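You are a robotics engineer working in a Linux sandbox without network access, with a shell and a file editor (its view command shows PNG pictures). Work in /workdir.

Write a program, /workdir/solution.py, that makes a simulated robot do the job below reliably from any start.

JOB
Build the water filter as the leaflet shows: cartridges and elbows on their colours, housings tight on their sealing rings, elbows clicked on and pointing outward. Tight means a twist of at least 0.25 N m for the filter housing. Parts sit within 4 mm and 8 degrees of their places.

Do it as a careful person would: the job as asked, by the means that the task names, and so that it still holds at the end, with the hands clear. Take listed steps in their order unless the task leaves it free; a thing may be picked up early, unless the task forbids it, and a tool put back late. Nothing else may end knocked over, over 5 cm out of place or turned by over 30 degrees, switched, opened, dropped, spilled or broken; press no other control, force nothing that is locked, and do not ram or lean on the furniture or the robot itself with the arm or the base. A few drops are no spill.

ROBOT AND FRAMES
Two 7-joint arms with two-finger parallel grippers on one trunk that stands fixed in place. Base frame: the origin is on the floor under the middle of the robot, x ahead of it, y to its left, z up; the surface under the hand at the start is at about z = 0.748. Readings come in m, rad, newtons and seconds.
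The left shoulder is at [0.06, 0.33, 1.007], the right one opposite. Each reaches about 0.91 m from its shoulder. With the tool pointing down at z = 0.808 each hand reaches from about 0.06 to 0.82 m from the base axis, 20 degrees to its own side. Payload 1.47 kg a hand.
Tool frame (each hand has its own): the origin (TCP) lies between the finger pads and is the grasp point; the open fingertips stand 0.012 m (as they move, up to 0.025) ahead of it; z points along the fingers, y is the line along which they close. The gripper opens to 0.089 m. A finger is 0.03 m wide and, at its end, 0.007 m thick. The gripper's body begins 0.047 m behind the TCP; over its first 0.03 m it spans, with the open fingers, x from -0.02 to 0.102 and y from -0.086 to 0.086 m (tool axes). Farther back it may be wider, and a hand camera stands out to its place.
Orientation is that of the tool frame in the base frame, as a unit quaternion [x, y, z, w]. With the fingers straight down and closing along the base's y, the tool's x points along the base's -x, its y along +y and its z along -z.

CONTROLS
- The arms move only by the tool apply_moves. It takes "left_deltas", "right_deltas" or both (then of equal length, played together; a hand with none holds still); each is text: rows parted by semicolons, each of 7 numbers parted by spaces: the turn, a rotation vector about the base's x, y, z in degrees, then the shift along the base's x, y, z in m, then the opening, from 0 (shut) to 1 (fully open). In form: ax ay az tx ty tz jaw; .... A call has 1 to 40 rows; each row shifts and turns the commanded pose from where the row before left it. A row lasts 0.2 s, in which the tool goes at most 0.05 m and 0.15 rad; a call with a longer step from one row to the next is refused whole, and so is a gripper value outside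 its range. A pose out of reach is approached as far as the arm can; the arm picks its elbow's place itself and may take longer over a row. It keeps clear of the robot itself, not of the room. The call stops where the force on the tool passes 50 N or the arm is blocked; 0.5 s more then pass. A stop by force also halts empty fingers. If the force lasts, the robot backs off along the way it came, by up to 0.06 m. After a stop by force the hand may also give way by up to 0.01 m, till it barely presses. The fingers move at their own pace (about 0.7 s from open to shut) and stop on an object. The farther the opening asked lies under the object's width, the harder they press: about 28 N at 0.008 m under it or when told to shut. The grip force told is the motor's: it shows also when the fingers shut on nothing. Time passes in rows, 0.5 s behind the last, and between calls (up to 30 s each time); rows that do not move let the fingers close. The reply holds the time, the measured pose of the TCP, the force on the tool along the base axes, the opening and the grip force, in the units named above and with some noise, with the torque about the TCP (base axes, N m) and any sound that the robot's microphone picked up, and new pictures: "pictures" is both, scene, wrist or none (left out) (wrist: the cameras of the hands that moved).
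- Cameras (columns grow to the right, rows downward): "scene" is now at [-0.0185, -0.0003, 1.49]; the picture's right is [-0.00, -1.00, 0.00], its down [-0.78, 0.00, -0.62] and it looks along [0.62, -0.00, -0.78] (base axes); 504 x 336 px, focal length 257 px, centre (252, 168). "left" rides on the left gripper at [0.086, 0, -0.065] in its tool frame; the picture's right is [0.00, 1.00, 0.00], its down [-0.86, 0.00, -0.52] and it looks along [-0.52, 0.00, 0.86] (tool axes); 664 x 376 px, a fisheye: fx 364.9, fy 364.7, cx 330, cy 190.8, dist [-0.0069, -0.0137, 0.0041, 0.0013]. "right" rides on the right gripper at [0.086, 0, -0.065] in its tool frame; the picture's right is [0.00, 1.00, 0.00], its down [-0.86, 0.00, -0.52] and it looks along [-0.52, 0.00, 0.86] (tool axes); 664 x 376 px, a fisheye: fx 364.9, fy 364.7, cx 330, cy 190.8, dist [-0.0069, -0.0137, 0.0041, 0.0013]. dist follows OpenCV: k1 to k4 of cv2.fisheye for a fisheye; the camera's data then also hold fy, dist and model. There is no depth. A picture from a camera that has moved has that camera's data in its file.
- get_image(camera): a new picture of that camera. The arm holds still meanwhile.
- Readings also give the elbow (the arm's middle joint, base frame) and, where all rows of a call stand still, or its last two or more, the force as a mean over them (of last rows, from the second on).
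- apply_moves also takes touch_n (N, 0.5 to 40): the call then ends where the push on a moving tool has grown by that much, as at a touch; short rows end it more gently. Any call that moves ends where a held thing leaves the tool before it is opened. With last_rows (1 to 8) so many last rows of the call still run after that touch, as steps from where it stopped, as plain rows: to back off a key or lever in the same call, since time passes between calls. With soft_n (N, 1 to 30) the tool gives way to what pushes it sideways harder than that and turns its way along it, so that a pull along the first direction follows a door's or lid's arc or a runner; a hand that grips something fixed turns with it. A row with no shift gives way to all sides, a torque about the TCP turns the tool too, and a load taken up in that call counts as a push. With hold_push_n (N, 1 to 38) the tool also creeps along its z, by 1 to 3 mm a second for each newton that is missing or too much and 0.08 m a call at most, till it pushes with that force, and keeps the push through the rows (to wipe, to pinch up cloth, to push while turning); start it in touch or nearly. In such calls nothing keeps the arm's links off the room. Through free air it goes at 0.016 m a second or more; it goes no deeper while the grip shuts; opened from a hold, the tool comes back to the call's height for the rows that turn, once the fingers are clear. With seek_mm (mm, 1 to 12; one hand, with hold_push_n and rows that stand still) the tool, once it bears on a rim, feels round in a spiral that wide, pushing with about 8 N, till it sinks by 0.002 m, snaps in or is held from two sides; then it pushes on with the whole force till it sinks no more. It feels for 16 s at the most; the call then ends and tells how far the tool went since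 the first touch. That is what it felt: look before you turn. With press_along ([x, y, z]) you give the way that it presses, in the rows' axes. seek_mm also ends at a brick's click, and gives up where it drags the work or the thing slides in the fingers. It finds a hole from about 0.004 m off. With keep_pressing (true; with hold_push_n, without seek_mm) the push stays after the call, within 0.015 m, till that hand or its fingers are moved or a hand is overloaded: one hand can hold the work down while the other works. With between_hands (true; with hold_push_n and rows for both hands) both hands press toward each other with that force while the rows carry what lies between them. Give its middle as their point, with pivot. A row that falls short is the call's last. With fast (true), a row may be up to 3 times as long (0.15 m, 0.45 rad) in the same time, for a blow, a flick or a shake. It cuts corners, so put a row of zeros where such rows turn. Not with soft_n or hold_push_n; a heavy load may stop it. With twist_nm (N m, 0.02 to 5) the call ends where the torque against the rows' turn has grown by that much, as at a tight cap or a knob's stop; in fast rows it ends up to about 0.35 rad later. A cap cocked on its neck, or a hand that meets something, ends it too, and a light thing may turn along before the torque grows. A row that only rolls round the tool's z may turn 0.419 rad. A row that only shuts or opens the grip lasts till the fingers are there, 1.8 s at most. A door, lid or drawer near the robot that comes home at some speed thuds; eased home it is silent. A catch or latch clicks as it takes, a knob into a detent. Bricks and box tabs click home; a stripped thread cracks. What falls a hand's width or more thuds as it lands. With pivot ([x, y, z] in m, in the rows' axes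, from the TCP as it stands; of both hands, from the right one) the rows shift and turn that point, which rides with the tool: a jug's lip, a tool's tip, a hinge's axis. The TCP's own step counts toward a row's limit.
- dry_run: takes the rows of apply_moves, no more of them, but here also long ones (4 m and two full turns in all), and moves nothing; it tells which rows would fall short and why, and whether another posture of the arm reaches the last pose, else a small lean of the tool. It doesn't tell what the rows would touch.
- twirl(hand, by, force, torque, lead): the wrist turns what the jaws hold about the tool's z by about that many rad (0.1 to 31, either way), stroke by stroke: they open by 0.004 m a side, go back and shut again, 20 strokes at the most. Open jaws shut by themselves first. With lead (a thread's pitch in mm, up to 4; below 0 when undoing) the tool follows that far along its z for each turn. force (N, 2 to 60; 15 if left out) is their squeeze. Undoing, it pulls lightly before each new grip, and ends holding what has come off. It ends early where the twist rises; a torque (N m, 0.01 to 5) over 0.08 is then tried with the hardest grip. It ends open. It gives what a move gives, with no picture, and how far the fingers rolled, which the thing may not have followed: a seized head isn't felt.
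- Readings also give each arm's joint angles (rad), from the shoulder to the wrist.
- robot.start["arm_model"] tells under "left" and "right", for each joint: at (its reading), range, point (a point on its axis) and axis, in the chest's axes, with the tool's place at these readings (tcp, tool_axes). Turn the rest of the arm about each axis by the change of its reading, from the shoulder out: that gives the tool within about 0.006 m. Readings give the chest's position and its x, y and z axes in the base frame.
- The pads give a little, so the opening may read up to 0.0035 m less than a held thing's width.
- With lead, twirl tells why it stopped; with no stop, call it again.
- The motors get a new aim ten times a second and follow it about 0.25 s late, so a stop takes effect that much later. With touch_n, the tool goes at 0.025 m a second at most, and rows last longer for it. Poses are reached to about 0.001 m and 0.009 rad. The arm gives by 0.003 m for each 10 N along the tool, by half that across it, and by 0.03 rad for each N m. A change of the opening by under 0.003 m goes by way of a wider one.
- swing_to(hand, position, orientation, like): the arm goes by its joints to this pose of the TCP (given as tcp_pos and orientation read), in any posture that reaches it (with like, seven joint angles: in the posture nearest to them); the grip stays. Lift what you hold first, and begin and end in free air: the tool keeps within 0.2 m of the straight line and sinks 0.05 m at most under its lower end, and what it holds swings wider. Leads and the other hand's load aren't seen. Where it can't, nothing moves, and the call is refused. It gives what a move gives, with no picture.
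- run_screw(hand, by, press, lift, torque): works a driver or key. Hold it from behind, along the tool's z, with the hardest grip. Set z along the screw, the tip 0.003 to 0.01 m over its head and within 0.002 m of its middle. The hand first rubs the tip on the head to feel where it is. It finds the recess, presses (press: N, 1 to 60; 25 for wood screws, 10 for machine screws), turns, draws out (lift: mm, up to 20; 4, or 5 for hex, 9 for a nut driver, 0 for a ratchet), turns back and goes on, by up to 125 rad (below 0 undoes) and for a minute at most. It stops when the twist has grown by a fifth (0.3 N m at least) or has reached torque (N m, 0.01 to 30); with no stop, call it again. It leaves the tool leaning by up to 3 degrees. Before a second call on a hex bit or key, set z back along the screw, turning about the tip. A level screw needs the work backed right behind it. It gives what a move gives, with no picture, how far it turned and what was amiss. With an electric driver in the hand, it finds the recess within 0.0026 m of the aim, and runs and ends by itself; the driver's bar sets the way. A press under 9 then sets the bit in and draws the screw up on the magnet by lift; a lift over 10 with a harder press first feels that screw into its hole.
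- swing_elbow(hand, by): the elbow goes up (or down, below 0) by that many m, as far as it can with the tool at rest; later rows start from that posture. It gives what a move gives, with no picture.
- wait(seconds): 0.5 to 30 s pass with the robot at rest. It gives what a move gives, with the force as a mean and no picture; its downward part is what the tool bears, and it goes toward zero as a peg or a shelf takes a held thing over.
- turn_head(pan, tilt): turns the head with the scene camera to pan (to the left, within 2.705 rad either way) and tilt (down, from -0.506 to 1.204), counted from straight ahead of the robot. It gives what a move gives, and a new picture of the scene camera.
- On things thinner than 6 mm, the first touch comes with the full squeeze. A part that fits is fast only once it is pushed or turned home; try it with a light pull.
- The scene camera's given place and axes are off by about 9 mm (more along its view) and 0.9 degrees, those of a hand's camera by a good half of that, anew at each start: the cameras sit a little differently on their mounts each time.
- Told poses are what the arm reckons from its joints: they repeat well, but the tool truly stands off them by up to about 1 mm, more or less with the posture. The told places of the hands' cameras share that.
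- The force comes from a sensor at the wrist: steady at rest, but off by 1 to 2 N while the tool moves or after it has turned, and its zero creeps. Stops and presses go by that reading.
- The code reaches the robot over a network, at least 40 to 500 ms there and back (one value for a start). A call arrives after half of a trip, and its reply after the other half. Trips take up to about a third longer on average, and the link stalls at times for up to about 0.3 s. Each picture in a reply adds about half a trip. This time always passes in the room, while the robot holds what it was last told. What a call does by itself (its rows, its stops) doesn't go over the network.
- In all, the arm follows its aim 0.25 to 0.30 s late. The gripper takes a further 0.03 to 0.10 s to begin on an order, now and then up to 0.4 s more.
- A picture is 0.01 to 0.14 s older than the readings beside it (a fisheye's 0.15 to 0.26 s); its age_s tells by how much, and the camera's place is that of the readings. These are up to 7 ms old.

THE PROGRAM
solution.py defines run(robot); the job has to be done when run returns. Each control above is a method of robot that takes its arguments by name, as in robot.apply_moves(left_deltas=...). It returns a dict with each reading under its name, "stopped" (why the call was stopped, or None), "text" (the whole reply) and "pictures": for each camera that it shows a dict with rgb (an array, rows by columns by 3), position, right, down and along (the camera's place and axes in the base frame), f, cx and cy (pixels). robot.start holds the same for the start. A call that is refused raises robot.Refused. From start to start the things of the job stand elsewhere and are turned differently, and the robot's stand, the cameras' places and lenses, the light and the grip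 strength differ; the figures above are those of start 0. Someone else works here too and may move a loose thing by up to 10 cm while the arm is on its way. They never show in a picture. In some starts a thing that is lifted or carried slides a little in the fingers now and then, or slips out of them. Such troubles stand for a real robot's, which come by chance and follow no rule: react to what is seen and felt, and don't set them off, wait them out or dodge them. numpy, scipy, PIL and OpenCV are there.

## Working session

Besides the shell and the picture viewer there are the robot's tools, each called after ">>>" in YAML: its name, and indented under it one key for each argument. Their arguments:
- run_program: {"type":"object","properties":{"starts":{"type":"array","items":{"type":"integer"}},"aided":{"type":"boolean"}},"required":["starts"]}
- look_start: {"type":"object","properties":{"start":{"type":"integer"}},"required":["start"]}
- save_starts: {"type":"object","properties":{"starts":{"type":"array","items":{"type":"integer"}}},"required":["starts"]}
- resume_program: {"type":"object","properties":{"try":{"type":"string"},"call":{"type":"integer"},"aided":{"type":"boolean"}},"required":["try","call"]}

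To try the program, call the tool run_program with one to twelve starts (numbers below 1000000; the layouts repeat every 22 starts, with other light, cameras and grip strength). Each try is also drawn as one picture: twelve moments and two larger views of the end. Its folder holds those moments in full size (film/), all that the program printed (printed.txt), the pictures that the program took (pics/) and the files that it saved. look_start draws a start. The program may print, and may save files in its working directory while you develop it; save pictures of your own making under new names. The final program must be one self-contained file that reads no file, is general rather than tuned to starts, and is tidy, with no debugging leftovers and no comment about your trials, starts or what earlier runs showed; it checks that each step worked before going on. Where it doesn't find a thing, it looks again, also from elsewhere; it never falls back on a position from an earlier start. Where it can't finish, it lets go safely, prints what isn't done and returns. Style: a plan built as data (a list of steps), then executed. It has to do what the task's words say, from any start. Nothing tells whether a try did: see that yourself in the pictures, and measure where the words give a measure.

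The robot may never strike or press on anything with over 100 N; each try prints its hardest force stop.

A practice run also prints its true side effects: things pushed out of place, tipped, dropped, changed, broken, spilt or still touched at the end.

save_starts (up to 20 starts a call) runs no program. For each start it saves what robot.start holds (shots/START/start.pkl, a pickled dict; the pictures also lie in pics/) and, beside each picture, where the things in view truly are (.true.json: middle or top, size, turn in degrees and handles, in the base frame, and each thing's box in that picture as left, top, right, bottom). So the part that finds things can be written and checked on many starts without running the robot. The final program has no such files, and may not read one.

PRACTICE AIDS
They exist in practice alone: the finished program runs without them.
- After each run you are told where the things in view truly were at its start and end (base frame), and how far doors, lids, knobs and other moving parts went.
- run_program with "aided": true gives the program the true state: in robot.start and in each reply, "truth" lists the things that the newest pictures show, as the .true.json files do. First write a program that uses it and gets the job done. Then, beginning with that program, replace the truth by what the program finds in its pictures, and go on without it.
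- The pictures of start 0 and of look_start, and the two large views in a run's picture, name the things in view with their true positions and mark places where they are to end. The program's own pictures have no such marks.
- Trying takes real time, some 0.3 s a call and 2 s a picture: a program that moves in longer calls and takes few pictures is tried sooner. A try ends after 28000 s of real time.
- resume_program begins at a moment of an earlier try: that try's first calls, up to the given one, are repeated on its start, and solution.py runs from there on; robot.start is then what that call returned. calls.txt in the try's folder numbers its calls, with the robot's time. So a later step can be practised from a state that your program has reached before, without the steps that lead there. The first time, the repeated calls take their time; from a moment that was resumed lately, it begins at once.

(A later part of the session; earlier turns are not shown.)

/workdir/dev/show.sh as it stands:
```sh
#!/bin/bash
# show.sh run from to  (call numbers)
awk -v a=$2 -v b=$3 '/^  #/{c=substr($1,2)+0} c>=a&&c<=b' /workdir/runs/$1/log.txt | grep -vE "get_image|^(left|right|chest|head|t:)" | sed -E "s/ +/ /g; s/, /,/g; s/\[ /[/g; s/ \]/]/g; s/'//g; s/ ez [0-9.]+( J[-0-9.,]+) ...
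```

```bash
cd /workdir; cat src/50_arm.py src/40_search.py src/15_dev.py
```

```text
# ---------------------------------------------------------------------------
# One arm: its moves, its reach and the room it takes
# ---------------------------------------------------------------------------

FULL_OPENING = 0.0887
DOWN = pose(np.diag([1.0, -1, -1]))     # fingers down, camera on the side away from the robot
ARM_LENGTH, WRIST_BACK, WRIST_ASIDE = 0.643, 0.247, 0.076
EASY_POSTURE = [-1.0, 0.4, 1.0, 1.6, -0.3, 1.4, 0.0]


class Setback(Exception):
    """A step did not work out; the text says what was seen or felt."""


class FellShort(Setback):
    """The arm could not take a pose."""


class Hand:
    def __init__(self, robot, side):
        self.robot, self.side = robot, side
        self.sign = 1 if side == "left" else -1
        self.shoulder = np.array(robot.start["chest position"]) + (0.06, 0.33 * self.sign, 0)
        self.parking = shift((0.3, 0.42 * self.sign, 1.05)) @ DOWN
        self.open_air = shift((0.56, 0.3 * self.sign, 1.08)) @ DOWN
        self.camera = Camera()
        self.read(robot.start)
        self.aim, self.opening = self.tool, self.width      # what the arm was last told
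        self.shunned = []       # tool poses at which something went wrong

    def read(self, reply):
        def reading(name):
            return np.array(reply[f"{self.side}_{name}"])

        self.tool = pose(Rotation.from_quat(reading("orientation")).as_matrix(), reading("tcp_pos"))
        self.width, self.joints = float(reading("width")), reading("joint angles")
        self.stopped, self.heard = reply.get("stopped"), str(reply.get("heard", ""))
        self.emptied = "left the" in (self.stopped or "")
        self.gripping = reading("grasp_force") > 0.6 and self.width > 0.008 and not self.emptied
        self.knotted = self.joints[0] > 2 or reading("elbow")[2] < self.shoulder[2]
        self.reply = reply  # DEV

    def rows(self, poses):
        jaw = min(1, self.opening / FULL_OPENING)
        rows = [np.r_[turn_between(old, new) / DEG, new[:3, 3] - old[:3, 3], jaw]
                for old, new in zip(poses, poses[1:])]
        return {f"{self.side}_deltas": ";".join(" ".join(f"{value:.6f}" for value in row)
                                                for row in rows)}

    def play(self, poses, **options):
        """Go through the poses, one a row; returns why the move stopped early, if it did."""
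        for first in range(0, len(poses), 40):
            aims = [self.aim, *poses[first:first + 40]]
            try:
                self.read(self.robot.apply_moves(**self.rows(aims), **options))
            except self.robot.Refused as refusal:
                raise Setback(f"a move was refused: {refusal}") from refusal
            self.aim = aims[-1]
            if "hold_push_n" in options:
                self.aim = shift(Z * (self.tool - self.aim)[2, 3]) @ self.aim
            if self.stopped or apart(self.tool, self.aim) > 0.008:
                self.aim = self.tool
                break
        return self.stopped

    def lean_and_roll(self, tools):
        """The tool's lean as a rotation vector, the arm's heading and the roll counted from it."""
        axis = np.cross(-Z, tools[..., :3, 2])
        lean = unit(axis) * np.arctan2(length(axis), -tools[..., 2, 2])[..., None]
        outward = heading((tools[..., :3, 3] - 0.1 * tools[..., :3, 2] - self.shoulder).T)
        front = Rotation.from_rotvec(-lean).apply(tools[..., :3, 0].copy())
        return lean, outward, wrap(heading(front.T) - outward)

    def stretch(self, start, end, pace=1.0):
        """Poses from start to end that ease in and out and never wind the wrist past its back."""
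        ends = np.array([np.r_[tool[:3, 3], lean, outward + roll] for tool in (start, end)
                         for lean, outward, roll in [self.lean_and_roll(tool)]])
        change = ends[1] - ends[0]
        count = int(max(length(change[:3]) / 0.045, length(change[3:]) / 0.12) / pace)
        steps = np.cumsum([0.5] + [1] * count + [0.5, 0.2])
        return [nudge(at[:6]) @ turn(Z * at[6]) @ DOWN
                for at in ends[0] + np.outer(steps / steps[-1], change)]

    def path(self, stations, pace=1.0):
        return [step for start, end in zip(stations, stations[1:])
                if not np.allclose(start, end, atol=1e-5) for step in self.stretch(start, end, pace)]

    def go(self, *stations, pace=1.0, within=0.03):
        """Move through free air and come to rest that near the last station."""
        goal = stations[-1]
        self.play(self.path([self.aim, *stations], pace) + [goal] * 2)
        if not self.stopped and 0.0015 < apart(self.tool, goal) < 0.008:
            self.aim = self.tool
            self.play([goal] * 3)
        if self.stopped:
            raise Setback(f"the {self.side} hand {self.stopped}")
        self.aim = blend(self.aim, self.tool, 0.2)
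        if apart(self.tool, goal) > within:
            raise FellShort(f"the {self.side} arm fell short of a pose")

    def feel(self, goal, force, step=0.002):
        """Move in a straight line until the force grows by that much; returns whether it did."""
        shares = np.linspace(0, 1, int(apart(self.aim, goal) / step) + 2)[1:]
        self.play([blend(self.aim, goal, share) for share in shares] + [goal] * 2, touch_n=force)
        if self.emptied:
            raise Setback(f"the {self.side} hand {self.stopped}")
        return bool(self.stopped)

    def press(self, poses, force, **options):
        """Go through the poses while pushing straight down."""
        return self.play(poses, hold_push_n=force, press_along=[0, 0, -1], **options)

    def unwind(self):
        """Roll the wrist away from the end of its range, where its winding is in doubt."""
        wrist = self.robot.start[f"{self.side}_joint angles"][6]
        self.play([turn_about(self.tool[:3, 3], -Z * self.sign * wrist * share) @ self.tool
                   for share in np.linspace(0, 0.15, 6)])

    def unknot(self):
        """Swing as far as there is a way toward a posture with the joints far from their ends."""
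        for share in (1, 0.6, 0.3):
            with contextlib.suppress(self.robot.Refused):
                self.read(self.robot.swing_to(
                    hand=self.side, position=self.open_air[:3, 3].tolist(),
                    orientation=Rotation.from_matrix(self.open_air[:3, :3]).as_quat().tolist(),
                    like=(self.joints + share * (EASY_POSTURE - self.joints)).tolist()))
                self.aim = self.tool
                return

    def grip(self, opening, rows=2):
        self.opening = opening
        self.play([self.aim] * rows)

    def look(self):
        picture = self.robot.get_image(camera=self.side)["pictures"][self.side]
        dev_save(DEV["worker"])  # DEV
        return View(picture, self.tool, self.width, self.camera)

    def wrist(self, tools):
        """Where the forearm ends: behind the tool and beside its axis, toward the shoulder."""
        along = tools[..., :3, 2]
        behind = tools[..., :3, 3] - WRIST_BACK * along
        outward = unit((behind - self.shoulder) * (1, 1, 0))
        return behind - WRIST_ASIDE * unit(np.cross(along, np.cross(Z, outward)))

    def within_reach(self, tool):
        """The pose, drawn toward the shoulder as far as the length of the arm asks."""
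        inward = 0.005 * unit((self.shoulder - tool[:3, 3]) * (1, 1, 0))
        while length(self.wrist(tool) - self.shoulder) > ARM_LENGTH:
            tool = shift(inward) @ tool
        return tool

    def strain(self, tools):
        """0 for poses that the arm takes with ease, up to infinite for those beyond it."""
        wrist = self.wrist(tools)
        span = length(wrist - self.shoulder)
        lean, outward, roll = self.lean_and_roll(tools)
        inward = -(tools[..., 0, 2] * np.cos(outward) + tools[..., 1, 2] * np.sin(outward))
        loads = np.array([(span - 0.57) / (ARM_LENGTH - 0.57), (0.26 - wrist[..., 0]) / 0.07,
                          (np.abs(roll) - 60 * DEG) / (85 * DEG),
                          length(lean) / (66 * DEG), inward / 0.6,
                          (-self.sign * outward - 30 * DEG) / (25 * DEG)])
        dislike = sum(np.exp(-(((tools - tool) / (0.25, 0.25, 0.25, 0.06)) ** 2).sum((-2, -1)))
                      for tool in self.shunned)
        return np.where(loads.max(0) > 1, np.inf, (np.maximum(loads, 0) ** 2).sum(0) / 2 + dislike)

    def clearance(self, tools, spheres, solids):
        """For each pose, how far the spheres that ride with the tool keep from the solids."""
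        centres = np.einsum("nij,mj->nmi", tools[:, :3, :3], spheres[:, :3]) + tools[:, None, :3, 3]
        centres = np.concatenate([centres, self.wrist(tools)[:, None]], axis=1)
        radii, gaps = np.r_[spheres[:, 3], 0.06], np.full(centres.shape[:2], 0.05)
        for solid in solids:
            near = length(centres - solid.frame[:3, 3]) - radii - solid.size < gaps
            gaps[near] = np.minimum(gaps[near], solid.distance(centres[near]) - radii[near.nonzero()[1]])
        return gaps.min(1)


def hand_spheres(opening, width=None):
    """Spheres (x, y, z, radius) that fill the hand while it shuts from an opening to a width."""
    width = opening if width is None else width
    pad, tip, across = opening / 2, fingertip(width), np.linspace(-0.014, 0.014, 7)
    blocks = [(across, [width / 2 + 0.002], [tip - 0.002], [0.002]),
              (across, [pad + 0.005], fingertip(opening) - np.array([0.002, 0.01]), [0.002]),
              ([-0.01, 0, 0.01], [pad + 0.006], [tip - 0.022, tip - 0.032], [0.006]),
              ([-0.008, 0.008], [pad + 0.011], [tip - 0.047], [0.011]),
              ([-0.008, 0.008], [pad + 0.026], [tip - 0.061], [0.014]),
              ([0], [0.012, pad / 2 + 0.033], [-0.068], [0.021]),
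              ([0.055, 0.088], [0.012], [-0.062, -0.085], [0.016]),
              ([0.06], [0.005], [-0.12], [0.025]),
              ([0], [0.02], [-0.105, -0.135], [0.04]),
              ([0], [0.003], [-0.18, -0.22, -0.26], [0.045])]
    half = np.array([sphere for block in blocks for sphere in itertools.product(*block)])
    return np.vstack([half, half * (1, -1, 1, 1)])


# ---------------------------------------------------------------------------
# Finding things in the pictures
# ---------------------------------------------------------------------------

CELL = 0.004


def grid(xs, ys, step=CELL):
    x, y = np.meshgrid(np.arange(xs[0], xs[1] + 1e-9, step), np.arange(ys[0], ys[1] + 1e-9, step),
                       indexing="ij")
    return np.stack([x, y, 0 * x], axis=-1)


def colour_share(colour, views, points, hiders=()):
    """How well the views that show the points agree that they have the colour."""
    total, count = 0, 1e-6
    for view in views:
        pixels = view.project(points)
        shown = view.shows(points, hiders) if hiders else sample(view.open, pixels) > 0.9
        total, count = total + shown * view.likeness(colour, pixels), count + shown
    return total / count


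def unexplained(colour, views, points, known):
    """Like colour_share, but a view has no say where a known solid may give it that colour."""
    total, count = 0, 0.2
    for view in views:
        pixels = view.project(points)
        shown = sample(view.open, pixels) > 0.9
        likeness = shown * view.likeness(colour, pixels)
        for solid in known:
            asked = shown & (likeness > 0.1)
            shown[asked] = ~solid.in_line(view.eye, points[asked])
        total, count = total + shown * likeness, count + shown
    return total / count


def shade_of(views, points, hiders):
    """The logarithm of how bright the points look, compared with white."""
    near = nearest_views(views, points[-1], hiders) or views
    return np.log(np.quantile([sample(view.image, view.project(points)) / view.white
                               for view in near], 0.7))


def patch(colour, views, points):
    """The corners of the rectangle round the largest patch of a colour on a level grid."""
    labels, _ = ndimage.label(ndimage.binary_opening(colour_share(colour, views, points) > 0.5,
                                                     iterations=2))
    if not labels.any():
        return None
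    largest = points[labels == np.bincount(labels[labels > 0]).argmax()]
    corners = cv2.boxPoints(cv2.minAreaRect(largest[:, :2].astype(np.float32)))
    return np.column_stack([corners, largest[:4, 2]])


def slab(corners, thickness):
    """The solid under a level rectangle; its x lies along the longer side."""
    short, long = sorted(np.diff(corners[:3], axis=0), key=length)
    frame = shift(corners.mean(0) - Z * thickness / 2) @ turn(Z * heading(long))
    return Solid(frame, np.array([length(long), length(short), thickness]) / 2)


def blobs(strength, core, count):
    """The cells of a map where a thing with these core points, turned any way, may be."""
    radii = length(core[:, :2] - core[:, :2].mean(0)) / CELL
    size = int(radii.max()) + 3
    distances = np.hypot(*np.mgrid[-size:size + 1, -size:size + 1])
    bands = [np.exp(-(distances - radius) ** 2 / 2) for radius in radii]
    response = cv2.filter2D(strength, -1, np.mean([band / band.sum() for band in bands], axis=0),
                            borderType=cv2.BORDER_CONSTANT)
    response -= 0.9 * cv2.GaussianBlur(response, (0, 0), size + 5)
    peaks = (response == ndimage.maximum_filter(response, size + 3)) & (response > 0.04)
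    return [tuple(cell) for cell in np.argwhere(peaks)[np.argsort(-response[peaks])[:count]]]


def best_shift(kind, colour, frame, views, shifts, hiders):
    """The rating and pose of the shift that has the right colour and the most edges near."""
    share = colour_share(colour, views, carry(frame, kind.core) + shifts[:, None]).mean(1)
    likely = share >= 0.7 * share.max()
    shape, shifts = kind.shape, shifts[likely]
    total, count = np.zeros(len(shifts)), 15
    for view in views:
        seen = inverse(view.frame) @ frame
        points, _, normals = Sight(view, shape, lambda _: seen, hiders).outline(None)
        every = len(shape.edges) // 70 + 1
        slants = np.round(heading(normals[::every].T) / np.pi * SLANTS).astype(int) % SLANTS
        pixels = view.project(carry(frame, points[::every]) + shifts[:, None]).round().astype(int)
        pixels = np.clip(pixels, 0, np.array(view.open.shape[::-1]) - 1)
        total += view.edges_near[slants, pixels[..., 1], pixels[..., 0]].sum(1)
        count += len(slants)
    total *= np.sqrt(share[likely])
    return total.max() / count, shift(shifts[total.argmax()]) @ frame


def refine(shape, frame, views, spread, hiders=(), reaches=(6, 4, 3, 2), pivot=None, tries=0,
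           least=0):
    """Fit a pose to the views; spread is its doubt along and about the axes of the pivot.

    With tries, the fit is also begun from that many scattered poses, and again round the best."""
    pivot = shift(carry(frame, shape.edges[:, :3].mean(0))) if pivot is None else pivot
    rest = inverse(pivot) @ frame
    sights = [Sight(view, shape, lambda x, seen=inverse(view.frame) @ pivot: seen @ nudge(x) @ rest,
                    hiders) for view in views]
    least = max(least, 0.9 * sum(len(sight.outline(np.zeros(6))[0]) for sight in sights))
    x, score = align(sights, spread, reaches, least=least)
    scatter = np.random.default_rng(0).normal(size=(tries, 6)) * spread
    for offsets in (scatter * np.linspace(0.3, 1.8, tries)[:, None], 0.3 * scatter[::4]):
        fits = [(x, score)] + [align(sights, spread, reaches, x + offset, least) for offset in offsets]
        x, score = max(fits, key=lambda fit: fit[1] - 0.025 * np.hypot(1.5, length(fit[0] / spread)))
    return score, pivot @ nudge(x) @ rest


RESTING = (0.01, 0.01, 0.001, 0.015, 0.015, 0.3)
PROPPED = (0.006, 0.006, 0.008, 0.2, 0.2, 0.3)


def rate(kind, colour, frame, views, hiders, spread=RESTING, **options):
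    """Refine a pose, and rate it from 0 to 1 by its outline and, if one is given, its colour."""
    if kind is ELBOW and abs(frame[2, 2]) < 0.5:    # lying, it may have rolled about its axis
        options["pivot"] = shift(carry(frame, Z * kind.height / 2)) @ turn(Z * heading(frame[:3, 2]))
        spread = np.maximum(spread, (0, 0, 0, 0.25, 0, 0))
    score, frame = refine(kind.shape, frame, views, spread, hiders, **options)
    share = colour_share(colour, views, carry(frame, kind.core), hiders) if colour else 1
    return score * min(1, 0.2 + np.median(share) * 1.2), frame


def search(kind, colour, views, floor, hiders=(), count=6, propped=False):
    """Rated poses, best first, of a thing resting somewhere on a grid of floor points.

    With propped, it may also lean on something."""
    reach = 0.01 + 0.3 * length(kind.shape.edges[:, :3] - kind.core.mean(0)).max()
    shifts = grid((-reach, reach), (-reach, reach)).reshape(-1, 3)
    guesses = []
    for rest, angles in kind.rests:
        core = carry(rest, kind.core)
        centre = core.mean(0)
        points = floor + Z * np.quantile(core[:, 2], 0.75)
        strength = unexplained(colour, views, points, hiders) ** 2 * (floor[..., 2] > 0)
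        for cell in blobs(strength, core, count):
            near = nearest_views(views, points[cell], hiders)
            frames = [shift(floor[cell]) @ turn(Z * angle) @ shift(centre * (-1, -1, 0)) @ rest
                      for angle in angles]
            tried = [best_shift(kind, colour, frame, near[:2], shifts, hiders)
                     for frame in frames if near]
            guesses += [(*guess, near) for guess in best_first(tried)[:2]]
    options = {"spread": PROPPED, "tries": 40} if propped else {}
    return best_first(rate(kind, colour, frame, near, hiders, least=len(kind.shape.edges) / 2, **options)
                      for _, frame, near in best_first(guesses)[:2 * count])


def nearest_views(views, point, hiders, count=3):
    showing = [view for view in views if view.shows(point[None], hiders)[0]]
    return sorted(showing, key=lambda view: length(view.eye - point))[:count]


def best_first(rated):
    return sorted(rated, key=lambda item: -item[0])


import pickle, base64, time  # DEV
DEV = {"calls": 0, "truth": [], "t": 0, "pics": 0}  # DEV
def log(*items):  # DEV
    text = " ".join(np.array2string(i, precision=4 if np.abs(i).max(initial=0) < 1.2 else 1, suppress_small=True, max_line_width=200) if isinstance(i, np.ndarray) else f"{i:.4g}" if isinstance(i, (float, np.floating)) else str(i) for i in items)  # DEV
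    print(text, file=None if globals().get("OFFLINE") else open("log.txt", "a"))  # DEV
def true_of(name, point):  # DEV
    things = [t for t in DEV["truth"] if name in t["name"]]  # DEV
    return min(things, key=lambda t: length(np.array(t["centre"]) - point)) if things else None  # DEV
def truth_error(part, frame):  # DEV
    point = carry(frame, (0.0036 * (part.kind.name == "elbow"), 0, part.kind.height / 2))  # DEV
    t = true_of(part.kind.name, point)  # DEV
    return "" if t is None else f"TRUE err {np.round(1000 * (point - t['centre']), 1)} at {t['centre']} tilt {t['tilt']}/{angle_between(frame[:3, 2], Z) / DEG:.1f} yaw {t['yaw']}"  # DEV
def dev_watch(point):  # DEV
    t = DEV.get("watch") and true_of(DEV["watch"], np.array(point))  # DEV
    return f"T{t['centre']} {t['tilt']}/{t['yaw']:.0f}" if t else ""  # DEV
class Spy:  # DEV
    def __init__(self, robot):  # DEV
        self._robot, self.start, self.Refused = robot, robot.start, robot.Refused  # DEV
    def __getattr__(self, name):  # DEV
        def call(**kw):  # DEV
            r = getattr(self._robot, name)(**kw)  # DEV
            DEV["calls"] += 1  # DEV
            if "truth" in r: DEV["truth"] = r["truth"]  # DEV
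            h = "left" if "left_deltas" in kw else "right" if "right_deltas" in kw else kw.get("hand")  # DEV
            if h and "t" in r:  # DEV
                DEV["t"] = r["t"]  # DEV
                ex = {k: v for k, v in r.items() if not (k.startswith(("left_", "right_", "chest", "head", "stopped")) or k in ("t", "text", "pictures", "truth") or "joints allow" in k)}  # DEV
                ex.update({k: v for k, v in r.items() if k.startswith(h) and k[len(h) + 1:] not in ("tcp_pos", "orientation", "contact_force", "moment", "width", "grasp_force", "joint angles", "elbow") and "joints allow" not in k and "mean" not in k})  # DEV
                log(f"  #{DEV['calls']} t{r['t']:.0f} {h[0]} n{kw.get(h + '_deltas', '').count(';') + 1}", {k: v for k, v in kw.items() if "deltas" not in k} or "", "p", r[h + "_tcp_pos"], "F", r[h + "_contact_force"], "M", r[h + "_moment"], "w", r[h + "_width"], r[h + "_grasp_force"], "ez", round(r[h + "_elbow"][2], 2), "J" + ",".join(f"{j:.1f}" for j in r[h + "_joint angles"]), (r["stopped"] or "").split("; the commanded")[0], ex or "", dev_watch(r[h + "_tcp_pos"]))  # DEV
            else:  # DEV
                log(f"  #{DEV['calls']} {name}")  # DEV
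            return r  # DEV
        return call  # DEV
def dev_state(w):  # DEV
    s = w.scene  # DEV
    return dict(base=s.base, board=s.board, leaflet=s.leaflet, table=s.table and (s.table.frame, s.table.half), parts=[(p.frame, p.known, p.seat) for p in s.parts], cams=[(h.camera.mount, h.camera.white, h.opening) for h in w.hands], hand=w.hands.index(w.hand), held=w.held and s.parts.index(w.held), in_hand=w.in_hand, tool=w.hand.tool, width=w.hand.width, truth=DEV["truth"], step=DEV.get("step"), calls=DEV["calls"])  # DEV
def dev_save(w):  # DEV
    if not globals().get("OFFLINE"): pickle.dump(dev_state(w), open("states.pkl", "ab"))  # DEV
def dev_restore(w, d):  # DEV
    s = w.scene  # DEV
    s.base, s.board, s.leaflet, s.table = d["base"], d["board"], d["leaflet"], d["table"] and Solid(*d["table"])  # DEV
    s.base_known = True  # DEV
    for p, v in zip(s.parts, d["parts"]): p.frame, p.known, p.seat = v  # DEV
    for h, v in zip(w.hands, d["cams"]): h.camera.mount, h.camera.white, h.opening = v  # DEV
    w.hand, w.held, w.in_hand, DEV["calls"] = w.hands[d["hand"]], None if d["held"] is None else s.parts[d["held"]], d["in_hand"], d["calls"]  # DEV
```

```bash
cd /workdir; cat dev/s.sh dev/sb.sh dev/rp.py dev/ed.py; ls; ls runs 2>/dev/null | tail -15; dev/sb.sh 031
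```

```text
#!/bin/bash
/workdir/dev/show.sh $1 $2 $3 ${4:-230} | sed -E 's/\{touch_n: ([0-9.]+)\}/f\1/; s/twist_nm/tw/; s/hold_push_n/hp/; s/TRUE err/E/; s/stopped in row ([0-9]+) \([a-z]+ hand\):/STOP \1/; s/ Mz -?0.0[012]? / /; s/([^0-9])0\.([0-9])/\1.\2/g; s/[a-z]+ hand out of reach,approached as far as the arm can/OOR/; s/the torque grew by the amount asked/TQ/'
#!/bin/bash
# setbacks with call numbers
for r in "$@"; do for d in /workdir/runs/$r*; do echo -n "$(basename $d): "; awk '/^  #/{c=substr($1,2)+0} /^SETBACK/{s=$0; sub(/SETBACK (the )?/,"",s); sub(/stopped in row.*left the tool.*/,"SLIP",s); sub(/was not /,"!",s); printf "%d %s; ",c,substr(s,1,26)}' $d/log.txt; echo; done; done
from S import *
import json,common,types,build,sys,glob,time
np.set_printoptions(suppress=True,linewidth=200,precision=1)
cv2.setNumThreads(1)
parts=list_parts
_st=common.load(0); _c={}
def states(run):
    if run not in _c: _c[run]=build.states(run)
    return _c[run]
def at(run,call):
    """worker and view for the get_image that is call number `call`"""
    S=states(run); i=[i for i,d in enumerate(S) if d['calls']==call][-1]; d=S[i]
    w=Fitter(types.SimpleNamespace(start=_st),parts()); dev_restore(w,d); h=w.hand; h.tool,h.width=d['tool'],d['width']
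    fs=[f for f in sorted(glob.glob(f'/workdir/runs/{run}/pics/*.png'),key=lambda f:int(f.split('/')[-1].split('_')[0])) if 'scene' not in f]; f=fs[i-len(S)][:-4]; assert h.side in f; pic=json.load(open(f+'.json')); pic['rgb']=cv2.imread(f+'.png')[...,::-1]
    DEV['truth']=d['truth']+(S[i+1]['truth'] if w.held is None and i+1<len(S) and False else [])
    v=View(pic,h.tool,h.width,h.camera); h.look=lambda:v
    return w,v
def events(run,*words):
    L=open(f'/workdir/runs/{run}/log.txt').read().splitlines(); c=None; out=[]
    for l in L:
        if l.endswith('get_image'): c=int(l.split()[0][1:])
        elif all(x in l for x in words) and not l.startswith('  #'): out.append((run,c,l))
    return out
def overlay(v,shape,frame,hiders=(),label='',**k):
    im=draw(Sight(v,shape,lambda x:inverse(v.frame)@frame,hiders),None,**k); cv2.putText(im,label,(2,12),0,.45,(0,255,255),1); return im
def runs(n): return sorted(p.split('/')[-1] for p in glob.glob(f'/workdir/runs/{n:03d}_*'))
def survey(run):
    S_=states(run)[:10]; views=[at(run,d['calls'])[1] for d in S_]; sc=Scene(list_parts())
    for k in 0,1:
        own=views[5*k:5*k+5]; cam=Camera()
        if k==0: fit_fingers(cam,own[:4]); sc.find_base(own[:4])
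        sc.move_base(calibrate(cam,own,sc.base))
    sc.find_fixtures(views); return sc,views
def traits(v,P): r,g,b=np.log(sample(v.image,v.project(P))/v.white+.02).T; return np.array([r-b,g-(r+b)/2,(r+g+b)/3]).round(2).tolist()
def sub(f,a,b):
    import glob
    f=glob.glob(f'/workdir/src/{f}*.py')[0]; t=open(f).read(); assert t.count(a)==1,(f,a,t.count(a)); open(f,'w').write(t.replace(a,b))
def between(f,a,b,new):
    import glob
    f=glob.glob(f'/workdir/src/{f}*.py')[0]; t=open(f).read(); assert t.count(a)==1,(f,a,t.count(a)); i=t.index(a); j=t.index(b,i+1) if b else len(t); open(f,'w').write(t[:i]+new+t[j:])
dev
pics
runs
shots
solution.py
src
src_bak1
src_bak2
src_bak3
src_bak4
start0
026_start36
027_start24
028_start24
029_start36
030_start36
031_start36
031_start37
031_start38
031_start39
031_start40
031_start41
031_start42
031_start43
031_start44
031_start45
031_start36: 30 right hand SLIP; 42 left hand SLIP; 47 red elbow cannot be grippe; 152 ring !seen home on its pla; 262 no ring was found; 304 no ring was found; 346 no ring was found; 388 no ring was found; 430 no ring was found; 472 no ring was found; 514 no ring was found; 556 no ring was found; 598 no ring was found; 640 no ring was found; 712 housing !seen home on its ; 
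031_start37: 
031_start38: 235 left hand SLIP; 
031_start39: 62 right hand SLIP; 92 blue elbow cannot be gripp; 96 blue elbow cannot be gripp; 100 blue elbow cannot be gripp; 104 blue elbow cannot be gripp; 108 blue elbow cannot be gripp; 112 blue elbow cannot be gripp; 116 blue elbow cannot be gripp; 120 blue elbow cannot be gripp; 124 blue elbow cannot be gripp; 317 right hand SLIP; 
031_start40: 
031_start41: 57 blue elbow !seen where it ; 
031_start42: 130 ring !seen home on its pla; 137 ring is no longer between ; 247 no ring was found; 289 no ring was found; 331 no ring was found; 373 no ring was found; 415 no ring was found; 457 no ring was found; 499 no ring was found; 541 no ring was found; 583 no ring was found; 625 no ring was found; 696 housing !seen home on its ; 711 housing !seen home on its ; 726 housing !seen home on its ; 742 housing !seen home on its ; 758 housing !seen home on its ; 773 housing !seen home on its ; 788 housing !seen home on its ; 803 housing !seen home on its ; 818 housing !seen home on its ; 833 housing !seen home on its ; 
031_start43: 
031_start44: 46 red elbow !seen home on it; 49 red elbow !seen where it w; 320 right arm fell short of a ; 323 right arm fell short of a ; 
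031_start45: 207 left hand SLIP; 286 housing !seen where it was; 442 no housing was found; 484 no housing was found; 526 no housing was found; 568 no housing was found; 610 no housing was found; 652 no housing was found; 694 no housing was found; 736 no housing was found; 778 no housing was found; 820 no housing was found; 
```

```bash
cd /workdir; cp -r src src_bak5; dev/s.sh 031_start36 130 180 200
```

```text
 #130 l n12 f3 p [.7246,.1341,.8181] F [-.6,.1,.8] w .0588 2.3 TOUCH 9 T[.725,.134,.803] 0/-162
lowered ring .006
 #131 l n2 p [.7245,.1341,.8181] F [-.3,-.3,.0] w .0688 .1 T[.725,.134,.798] 0/-162
 #132 l n7 p [.723,.1344,.8633] F [-.1,.0,.1] w .0688 .2 T[.725,.134,.798] 0/-162
sight base .853 [-.322 .265 .05] [-.089 .068 -.079] E [.1 .5 0.] [.711,.046,.79] -91.0
VERIFY ring .727 0 [-.106 .139 .662] [-.012 .019 -.004] E [-.2 .3 .8] at [.725,.134,.798] tilt 0/.1 yaw -162.0
===== slip on the ring at the black neck
leg ring left tilt -15 w .059 cost 1.097 3.185 4.282 to [.723 .046 .804] [0. 0. 1.] True
 #134 l n22 p [.5738,.0482,.8295] F [-.2,.3,.0] w .0688 .2 T[.566,.049,.77] 0/-91
confirm ring .853 [1.2 -.2 1.4] [-.053 .305 .111] E [.9 -.3 1.5] at [.566,.049,.77] tilt 0/.2 yaw -91.0
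 #136 l n11 f5 p [.5743,.0486,.7853] F [.0,.2,.0] w .0688 .1 T[.566,.049,.77] 0/-91
 #137 l n2 p [.5743,.0486,.7854] F [.1,.2,-.2] w .0588 2.1 T[.566,.049,.771] 1/-91
 #138 l n2 p [.5744,.0486,.7854] F [.1,.2,.0] w .0628 .2 T[.566,.049,.77] 0/-91
 #139 l n2 p [.5744,.0486,.7855] F [.0,.3,.2] w .0588 2.5 T[.566,.049,.77] 0/-91
 #140 l n28 p [.7216,.0551,.8478] F [.5,-.1,-.2] w .0588 2.3 T[.723,.047,.833] 0/8
inspect ring .773 [.146 -.016 -.210] [-.293 .281 .076] E [-.2 .9 1.] at [.723,.047,.833] tilt 0/.5 yaw 8.0
sight base .787 [.169 .241 -.145] [.045 -.005 .025] E [.3 .7 -.1] [.711,.046,.79] -91.0
line up [.5 -1.4 -14.4]
 #142 l n6 p [.7218,.0541,.833] F [.3,-.2,.0] w .0588 2.1 T[.723,.046,.818] 0/8
inspect ring .735 [.531 .029 -.109] [-.171 -.365 .045] E [-.1 1.1 1.1] at [.723,.046,.818] tilt 0/.6 yaw 8.0
sight base .840 [-.081 -.014 -.152] [.069 .034 .051] E [.2 .7 -.2] [.711,.046,.79] -91.0
line up [.179 -.713 .604]
 #144 l n5 p [.7219,.0538,.8334] F [.5,-.4,-.1] w .0588 1.6 T[.723,.046,.818] 0/8
 #145 l n6 f3 p [.7219,.0539,.829] F [.3,.1,-.2] w .0588 2.5 T[.723,.046,.814] 0/8
ease .772 [.104 -.181 0.] E [-0. 1. 1.1] at [.723,.046,.814] tilt 0/.3 yaw 8.0
 #147 l n4 f3 p [.7221,.0537,.8268] F [-.1,-.1,.0] w .0588 2.2 T[.723,.046,.812] 0/8
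ease .571 [.028 .095 -0.] E [0. .9 1.] at [.723,.046,.812] tilt 0/.2 yaw 8.0
 #149 l n12 f3 p [.7222,.0538,.8203] F [.0,.3,.8] w .0588 2.5 TOUCH 7 T[.723,.046,.805] 0/8
lowered ring .008
 #150 l n2 p [.7222,.0537,.8203] F [.0,.3,.1] w .0688 0 T[.724,.046,.798] 0/8
 #151 l n7 p [.7219,.0535,.8657] F [.1,.0,.0] w .0688 .1 T[.724,.046,.798] 0/8
sight base .897 [.018 -.065 .063] [.062 -.004 -.028] E [.2 .6 .1] [.711,.046,.79] -91.0
VERIFY ring .324 .291 [.1 .3 1.2] [-.090 -.037 .002] E [-.6 .3 1.5] at [.724,.046,.798] tilt 0/.1 yaw 8.0
SETBACK the ring was not seen home on its place
 #153 l n23 p [.6281,-.0126,.9879] F [-1.0,.3,.0] w .0888 0 T[.724,.046,.798] 0/8
 #155 l n11 p [.628,.1278,.9876] F [-1.0,.4,.1] Mz -.03 w .0888 0 T[.725,.134,.798] 0/-162
review white cartridge .721
review black cartridge .924
review blue cartridge .901
review ring .815
review housing .777
review housing .794
 #157 l n18 p [.3412,.5019,1.0676] F [-.9,.4,.1] Mz -.03 w .0888 .1 T[.725,.134,.798] 0/-162
 #159 l n12 p [.5619,.5221,1.0679] F [-.8,.3,.2] w .0888 .1 T[.725,.134,.798] 0/-162
 #161 l n12 p [.7619,.4815,1.0672] F [-1.0,.1,.0] w .0888 0 T[.725,.134,.798] 0/-162
 #163 l n13 p [.752,.2419,1.0681] F [-.9,.1,.0] w .0888 0 T[.725,.134,.798] 0/-162
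 #165 l n12 p [.5618,.2226,1.068] F [-.8,.4,-.1] Mz -.03 w .0888 .1 T[.725,.134,.798] 0/-162
 #167 l n12 p [.3419,.1825,1.0676] F [-1.0,.4,-.2] Mz -.03 w .0888 0 T[.565,-.041,.77] 0/-91
review white cartridge .790
review black cartridge .904
review blue cartridge .931
 #169 l n13 p [.2996,.4207,1.0502] F [-1.0,.0,.1] w .0888 0 T[.725,.134,.798] 0/-162
 #170 r n12 p [.3562,-.4646,1.0682] F [.1,-.1,-1.0] w .0888 .1 T[.565,-.041,.77] 0/-91
 #172 r n12 p [.5763,-.4853,1.0678] F [-.4,.0,-.6] w .0888 0 T[.565,-.041,.77] 0/-91
 #174 r n12 p [.7761,-.445,1.0675] F [-.2,-.1,-1.0] Mz .03 w .0888 0 T[.565,-.041,.77] 0/-91
 #176 r n14 p [.7663,-.165,1.0674] F [-.1,-.4,-.7] Mz .03 w .0888 .1 T[.724,.046,.798] 0/8
 #178 r n12 p [.5758,-.0645,1.0676] F [.1,-.2,-.7] Mz .03 w .0888 0 T[.565,-.041,.77] 0/-91
 #180 r n13 p [.3557,-.1647,1.0677] F [.1,.1,-.7] w .0888 0 T[.565,-.041,.77] 0/-91
```

```bash
cd /workdir; dev/s.sh 031_start42 108 175 200
```

```text
 #108 l n2 p [.6818,.0776,.8182] F [-.5,.2,.2] w .0688 .2 T[.682,.078,.798] 0/-169
 #109 l n6 p [.6809,.0773,.863] F [-.4,.1,.0] w .0688 .1 T[.682,.078,.798] 0/-169
sight base .884 [.081 -.341 .131] [.043 .003 -.047] E [.2 .2 .1] [.67,-.01,.79] -90.0
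VERIFY ring .790 0 [.302 .106 1.041] [-.024 .027 .001] E [.3 -.1 1.5] at [.682,.078,.798] tilt 0/.1 yaw -169.0
===== slip on the ring at the black neck
leg ring right tilt 0 w .059 cost .997 2.232 3.23 to [.682 -.009 .804] [0. 0. 1.] True
 #111 l n19 p [.2998,.4198,1.0495] F [.5,1.1,-.4] w .0688 .1 T[.525,-.01,.77] 0/-90
 #112 r n22 p [.524,-.01,.8309] F [-.1,.8,1.1] w .0688 .1 T[.525,-.01,.77] 0/-90
confirm ring .843 [.8 .1 1.2] [.252 .060 -.03] E [.6 .5 2.7] at [.525,-.01,.77] tilt 0/.0 yaw -90.0
 #114 r n11 f5 p [.5242,-.0104,.7871] F [-.3,.2,-.1] w .0688 .1 T[.525,-.01,.77] 0/-90
 #115 r n2 p [.5252,-.0101,.7875] F [-.3,.4,.7] w .0587 1.3 T[.525,-.011,.772] 5/-90
 #116 r n2 p [.5243,-.0104,.7863] F [-.2,.6,.3] w .0637 0 T[.525,-.011,.77] 0/-90
 #117 r n2 p [.5243,-.0104,.7864] F [-.3,.6,.3] w .0587 2.2 T[.525,-.011,.771] 2/-90
 #118 r n18 p [.6811,-.0103,.8485] F [-.4,.4,.1] w .0587 2.6 T[.682,-.011,.833] 2/-120
inspect ring .765 [-.2 1.4 -.9] [2. .3 -0.] E [.1 0. 2.7] at [.682,-.011,.833] tilt 2/1.9 yaw -120.0
sight base .844 [-.291 .745 .909] [-.026 .094 .228] E [-.1 .9 .9] [.67,-.01,.79] -90.0
line up [0. 2.2 -15.]
 #120 r n6 p [.6802,-.0084,.8337] F [-.3,.0,-.3] w .0587 2.5 T[.681,-.01,.818] 0/-120
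inspect ring .715 [.2 1.3 -.6] [1.9 -.7 -0.] E [.1 .6 2.6] at [.681,-.01,.818] tilt 0/1.0 yaw -120.0
sight base .847 [.098 -.067 .949] [-.056 .136 .004] E [0. .9 .9] [.67,-.01,.79] -90.0
line up [.644 .421 .071]
 #122 r n5 p [.6802,-.0083,.834] F [-.5,.2,.1] w .0587 2.5 T[.681,-.01,.818] 1/-120
 #123 r n6 f3 p [.6806,-.0081,.8286] F [.5,-.1,-.2] w .0587 2.4 T[.681,-.01,.813] 1/-120
ease .710 [1.5 -.9 0.] E [.5 .8 2.8] at [.681,-.01,.813] tilt 1/1.6 yaw -120.0
 #125 r n4 f3 p [.6807,-.0082,.827] F [-.1,-.1,.0] w .0587 2.7 T[.681,-.01,.811] 2/-120
ease .656 [-.606 -.089 -0.] E [.7 .7 3.] at [.681,-.01,.811] tilt 2/1.2 yaw -120.0
 #127 r n12 f3 p [.6808,-.0083,.8199] F [1.0,.4,-.3] w .0587 2.4 TOUCH 8 T[.682,-.01,.805] 11/-119
lowered ring .007
 #128 r n2 p [.6805,-.0081,.8204] F [-.2,.1,.1] w .0684 0 T[.682,-.01,.805] 11/-119
 #129 r n7 p [.6812,-.0065,.8658] F [-.1,.4,.1] w .0684 0 T[.682,-.01,.805] 11/-119
sight base .868 [.128 .038 .871] [-.024 .009 -.035] E [.1 .9 .9] [.67,-.01,.79] -90.0
VERIFY ring .094 .715 [.7 .4 8.4] [8.4 -5.4 0.] E [.1 .5 2.5] at [.682,-.01,.805] tilt 11/10.0 yaw -119.0
SETBACK the ring was not seen home on its place
leg ring right tilt 0 w .059 cost 2.922 2.236 5.157 to [.682 -.009 .804] [0. 0. 1.] True
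 #131 r n12 p [.6795,-.0074,.8655] F [-.4,.4,.3] w .0684 0 T[.682,-.01,.805] 11/-119
confirm ring .770 [-.385 .161 .871] [0. .2 -1.4] E [-.3 .6 2.5] at [.682,-.01,.805] tilt 11/9.8 yaw -119.0
 #133 r n11 f5 p [.6798,-.0078,.8212] F [.0,-.2,.3] w .0684 0 T[.682,-.01,.805] 11/-119
 #134 r n2 p [.6798,-.0078,.8211] F [-.2,-.2,.2] w .0587 .6 T[.682,-.01,.804] 11/-119
 #135 r n2 p [.6798,-.0078,.8211] F [.0,-.1,.2] w .0626 0 T[.683,-.01,.798] 0/-119
 #136 r n2 p [.6798,-.0078,.8211] F [.0,-.1,.4] w .0576 0 T[.683,-.01,.798] 0/-119
 #137 r n14 p [.6819,-.0091,.848] F [.2,-.6,.0] w .0576 .2 T[.682,-.01,.798] 0/-119
SETBACK the ring is no longer between the fingers
 #138 r n7 p [.6823,-.0091,.8932] F [.2,-.2,-.5] w .0576 .1 T[.682,-.01,.798] 0/-119
 #139 r n14 p [.5888,-.0908,.9874] F [.0,.5,.9] Mz -.03 w .0889 .1 T[.682,-.01,.798] 0/-119
 #141 r n11 p [.5884,.0492,.9883] F [.0,.2,.8] w .0889 .1 T[.682,.078,.798] 0/-169
review white cartridge .891
review ring .929
review housing .833
review housing .794
 #143 r n21 p [.3174,-.4644,1.0678] F [.1,.2,1.0] w .0889 .1 T[.525,-.1,.77] 0/-90
 #145 r n12 p [.5374,-.4853,1.0681] F [-.1,.2,.7] w .0889 0 T[.525,-.1,.77] 0/-90
 #147 r n12 p [.7375,-.4452,1.0677] F [-.3,.1,.8] w .0889 .1 T[.525,-.1,.77] 0/-90
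 #149 r n14 p [.7273,-.1649,1.0677] F [.0,.2,.9] w .0889 0 T[.682,-.01,.798] 0/-119
 #151 r n12 p [.5371,-.0647,1.0681] F [.2,.3,.9] w .0889 .1 T[.525,-.1,.77] 0/-90
 #153 r n13 p [.3173,-.1648,1.068] F [.0,.5,.8] w .0889 .1 T[.525,-.1,.77] 0/-90
review ring .949
review housing .743
review housing .788
review housing .804
 #155 r n13 p [.2998,-.4205,1.0499] F [-.2,-.2,-.3] w .0889 .1 T[.525,-.1,.77] 0/-90
 #156 l n12 p [.3557,.5,1.0668] F [-.4,1.1,-1.3] Mz -.09 w .0889 0 T[.682,.078,.798] 0/-169
 #158 l n12 p [.5765,.5202,1.0676] F [-.5,1.5,-1.1] Mz -.12 w .0889 0 T[.682,.078,.798] 0/-169
 #160 l n12 p [.7757,.4803,1.0671] F [-.4,1.5,-1.3] Mz -.11 w .0889 0 T[.682,.078,.798] 0/-169
 #162 l n13 p [.7658,.2404,1.0677] F [.2,.8,-.9] Mz -.06 w .0889 .1 T[.682,.078,.798] 0/-169
 #164 l n12 p [.5754,.22,1.0677] F [.0,1.4,-1.5] Mz -.11 w .0889 .1 T[.682,.078,.798] 0/-169
 #166 l n12 p [.3558,.1806,1.0678] F [.2,1.2,-1.0] Mz -.09 w .0889 0 T[.682,.078,.798] 0/-169
review white cartridge .880
review black cartridge .898
review blue cartridge .829
review ring .949
review housing .743
review housing .788
review housing .804
 #168 l n12 p [.4462,.3711,1.0677] F [-.6,1.3,-1.1] Mz -.1 w .0889 .1 T[.682,.078,.798] 0/-169
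 #170 l n13 p [.6855,.3708,1.0672] F [-.2,1.4,-1.3] Mz -.11 w .0889 .2 T[.682,.078,.798] 0/-169
 #172 l n13 p [.6854,.1309,1.068] F [-.1,1.7,-1.0] Mz -.13 w .0889 0 T[.682,.078,.798] 0/-169
 #174 l n13 p [.4459,.1305,1.0682] F [-.2,1.5,-1.4] Mz -.12 w .0889 .1 T[.682,.078,.798] 0/-169
review white cartridge .858
review black cartridge .902
review blue cartridge .718
review ring .937
review housing .761
review housing .788
review housing .804
```

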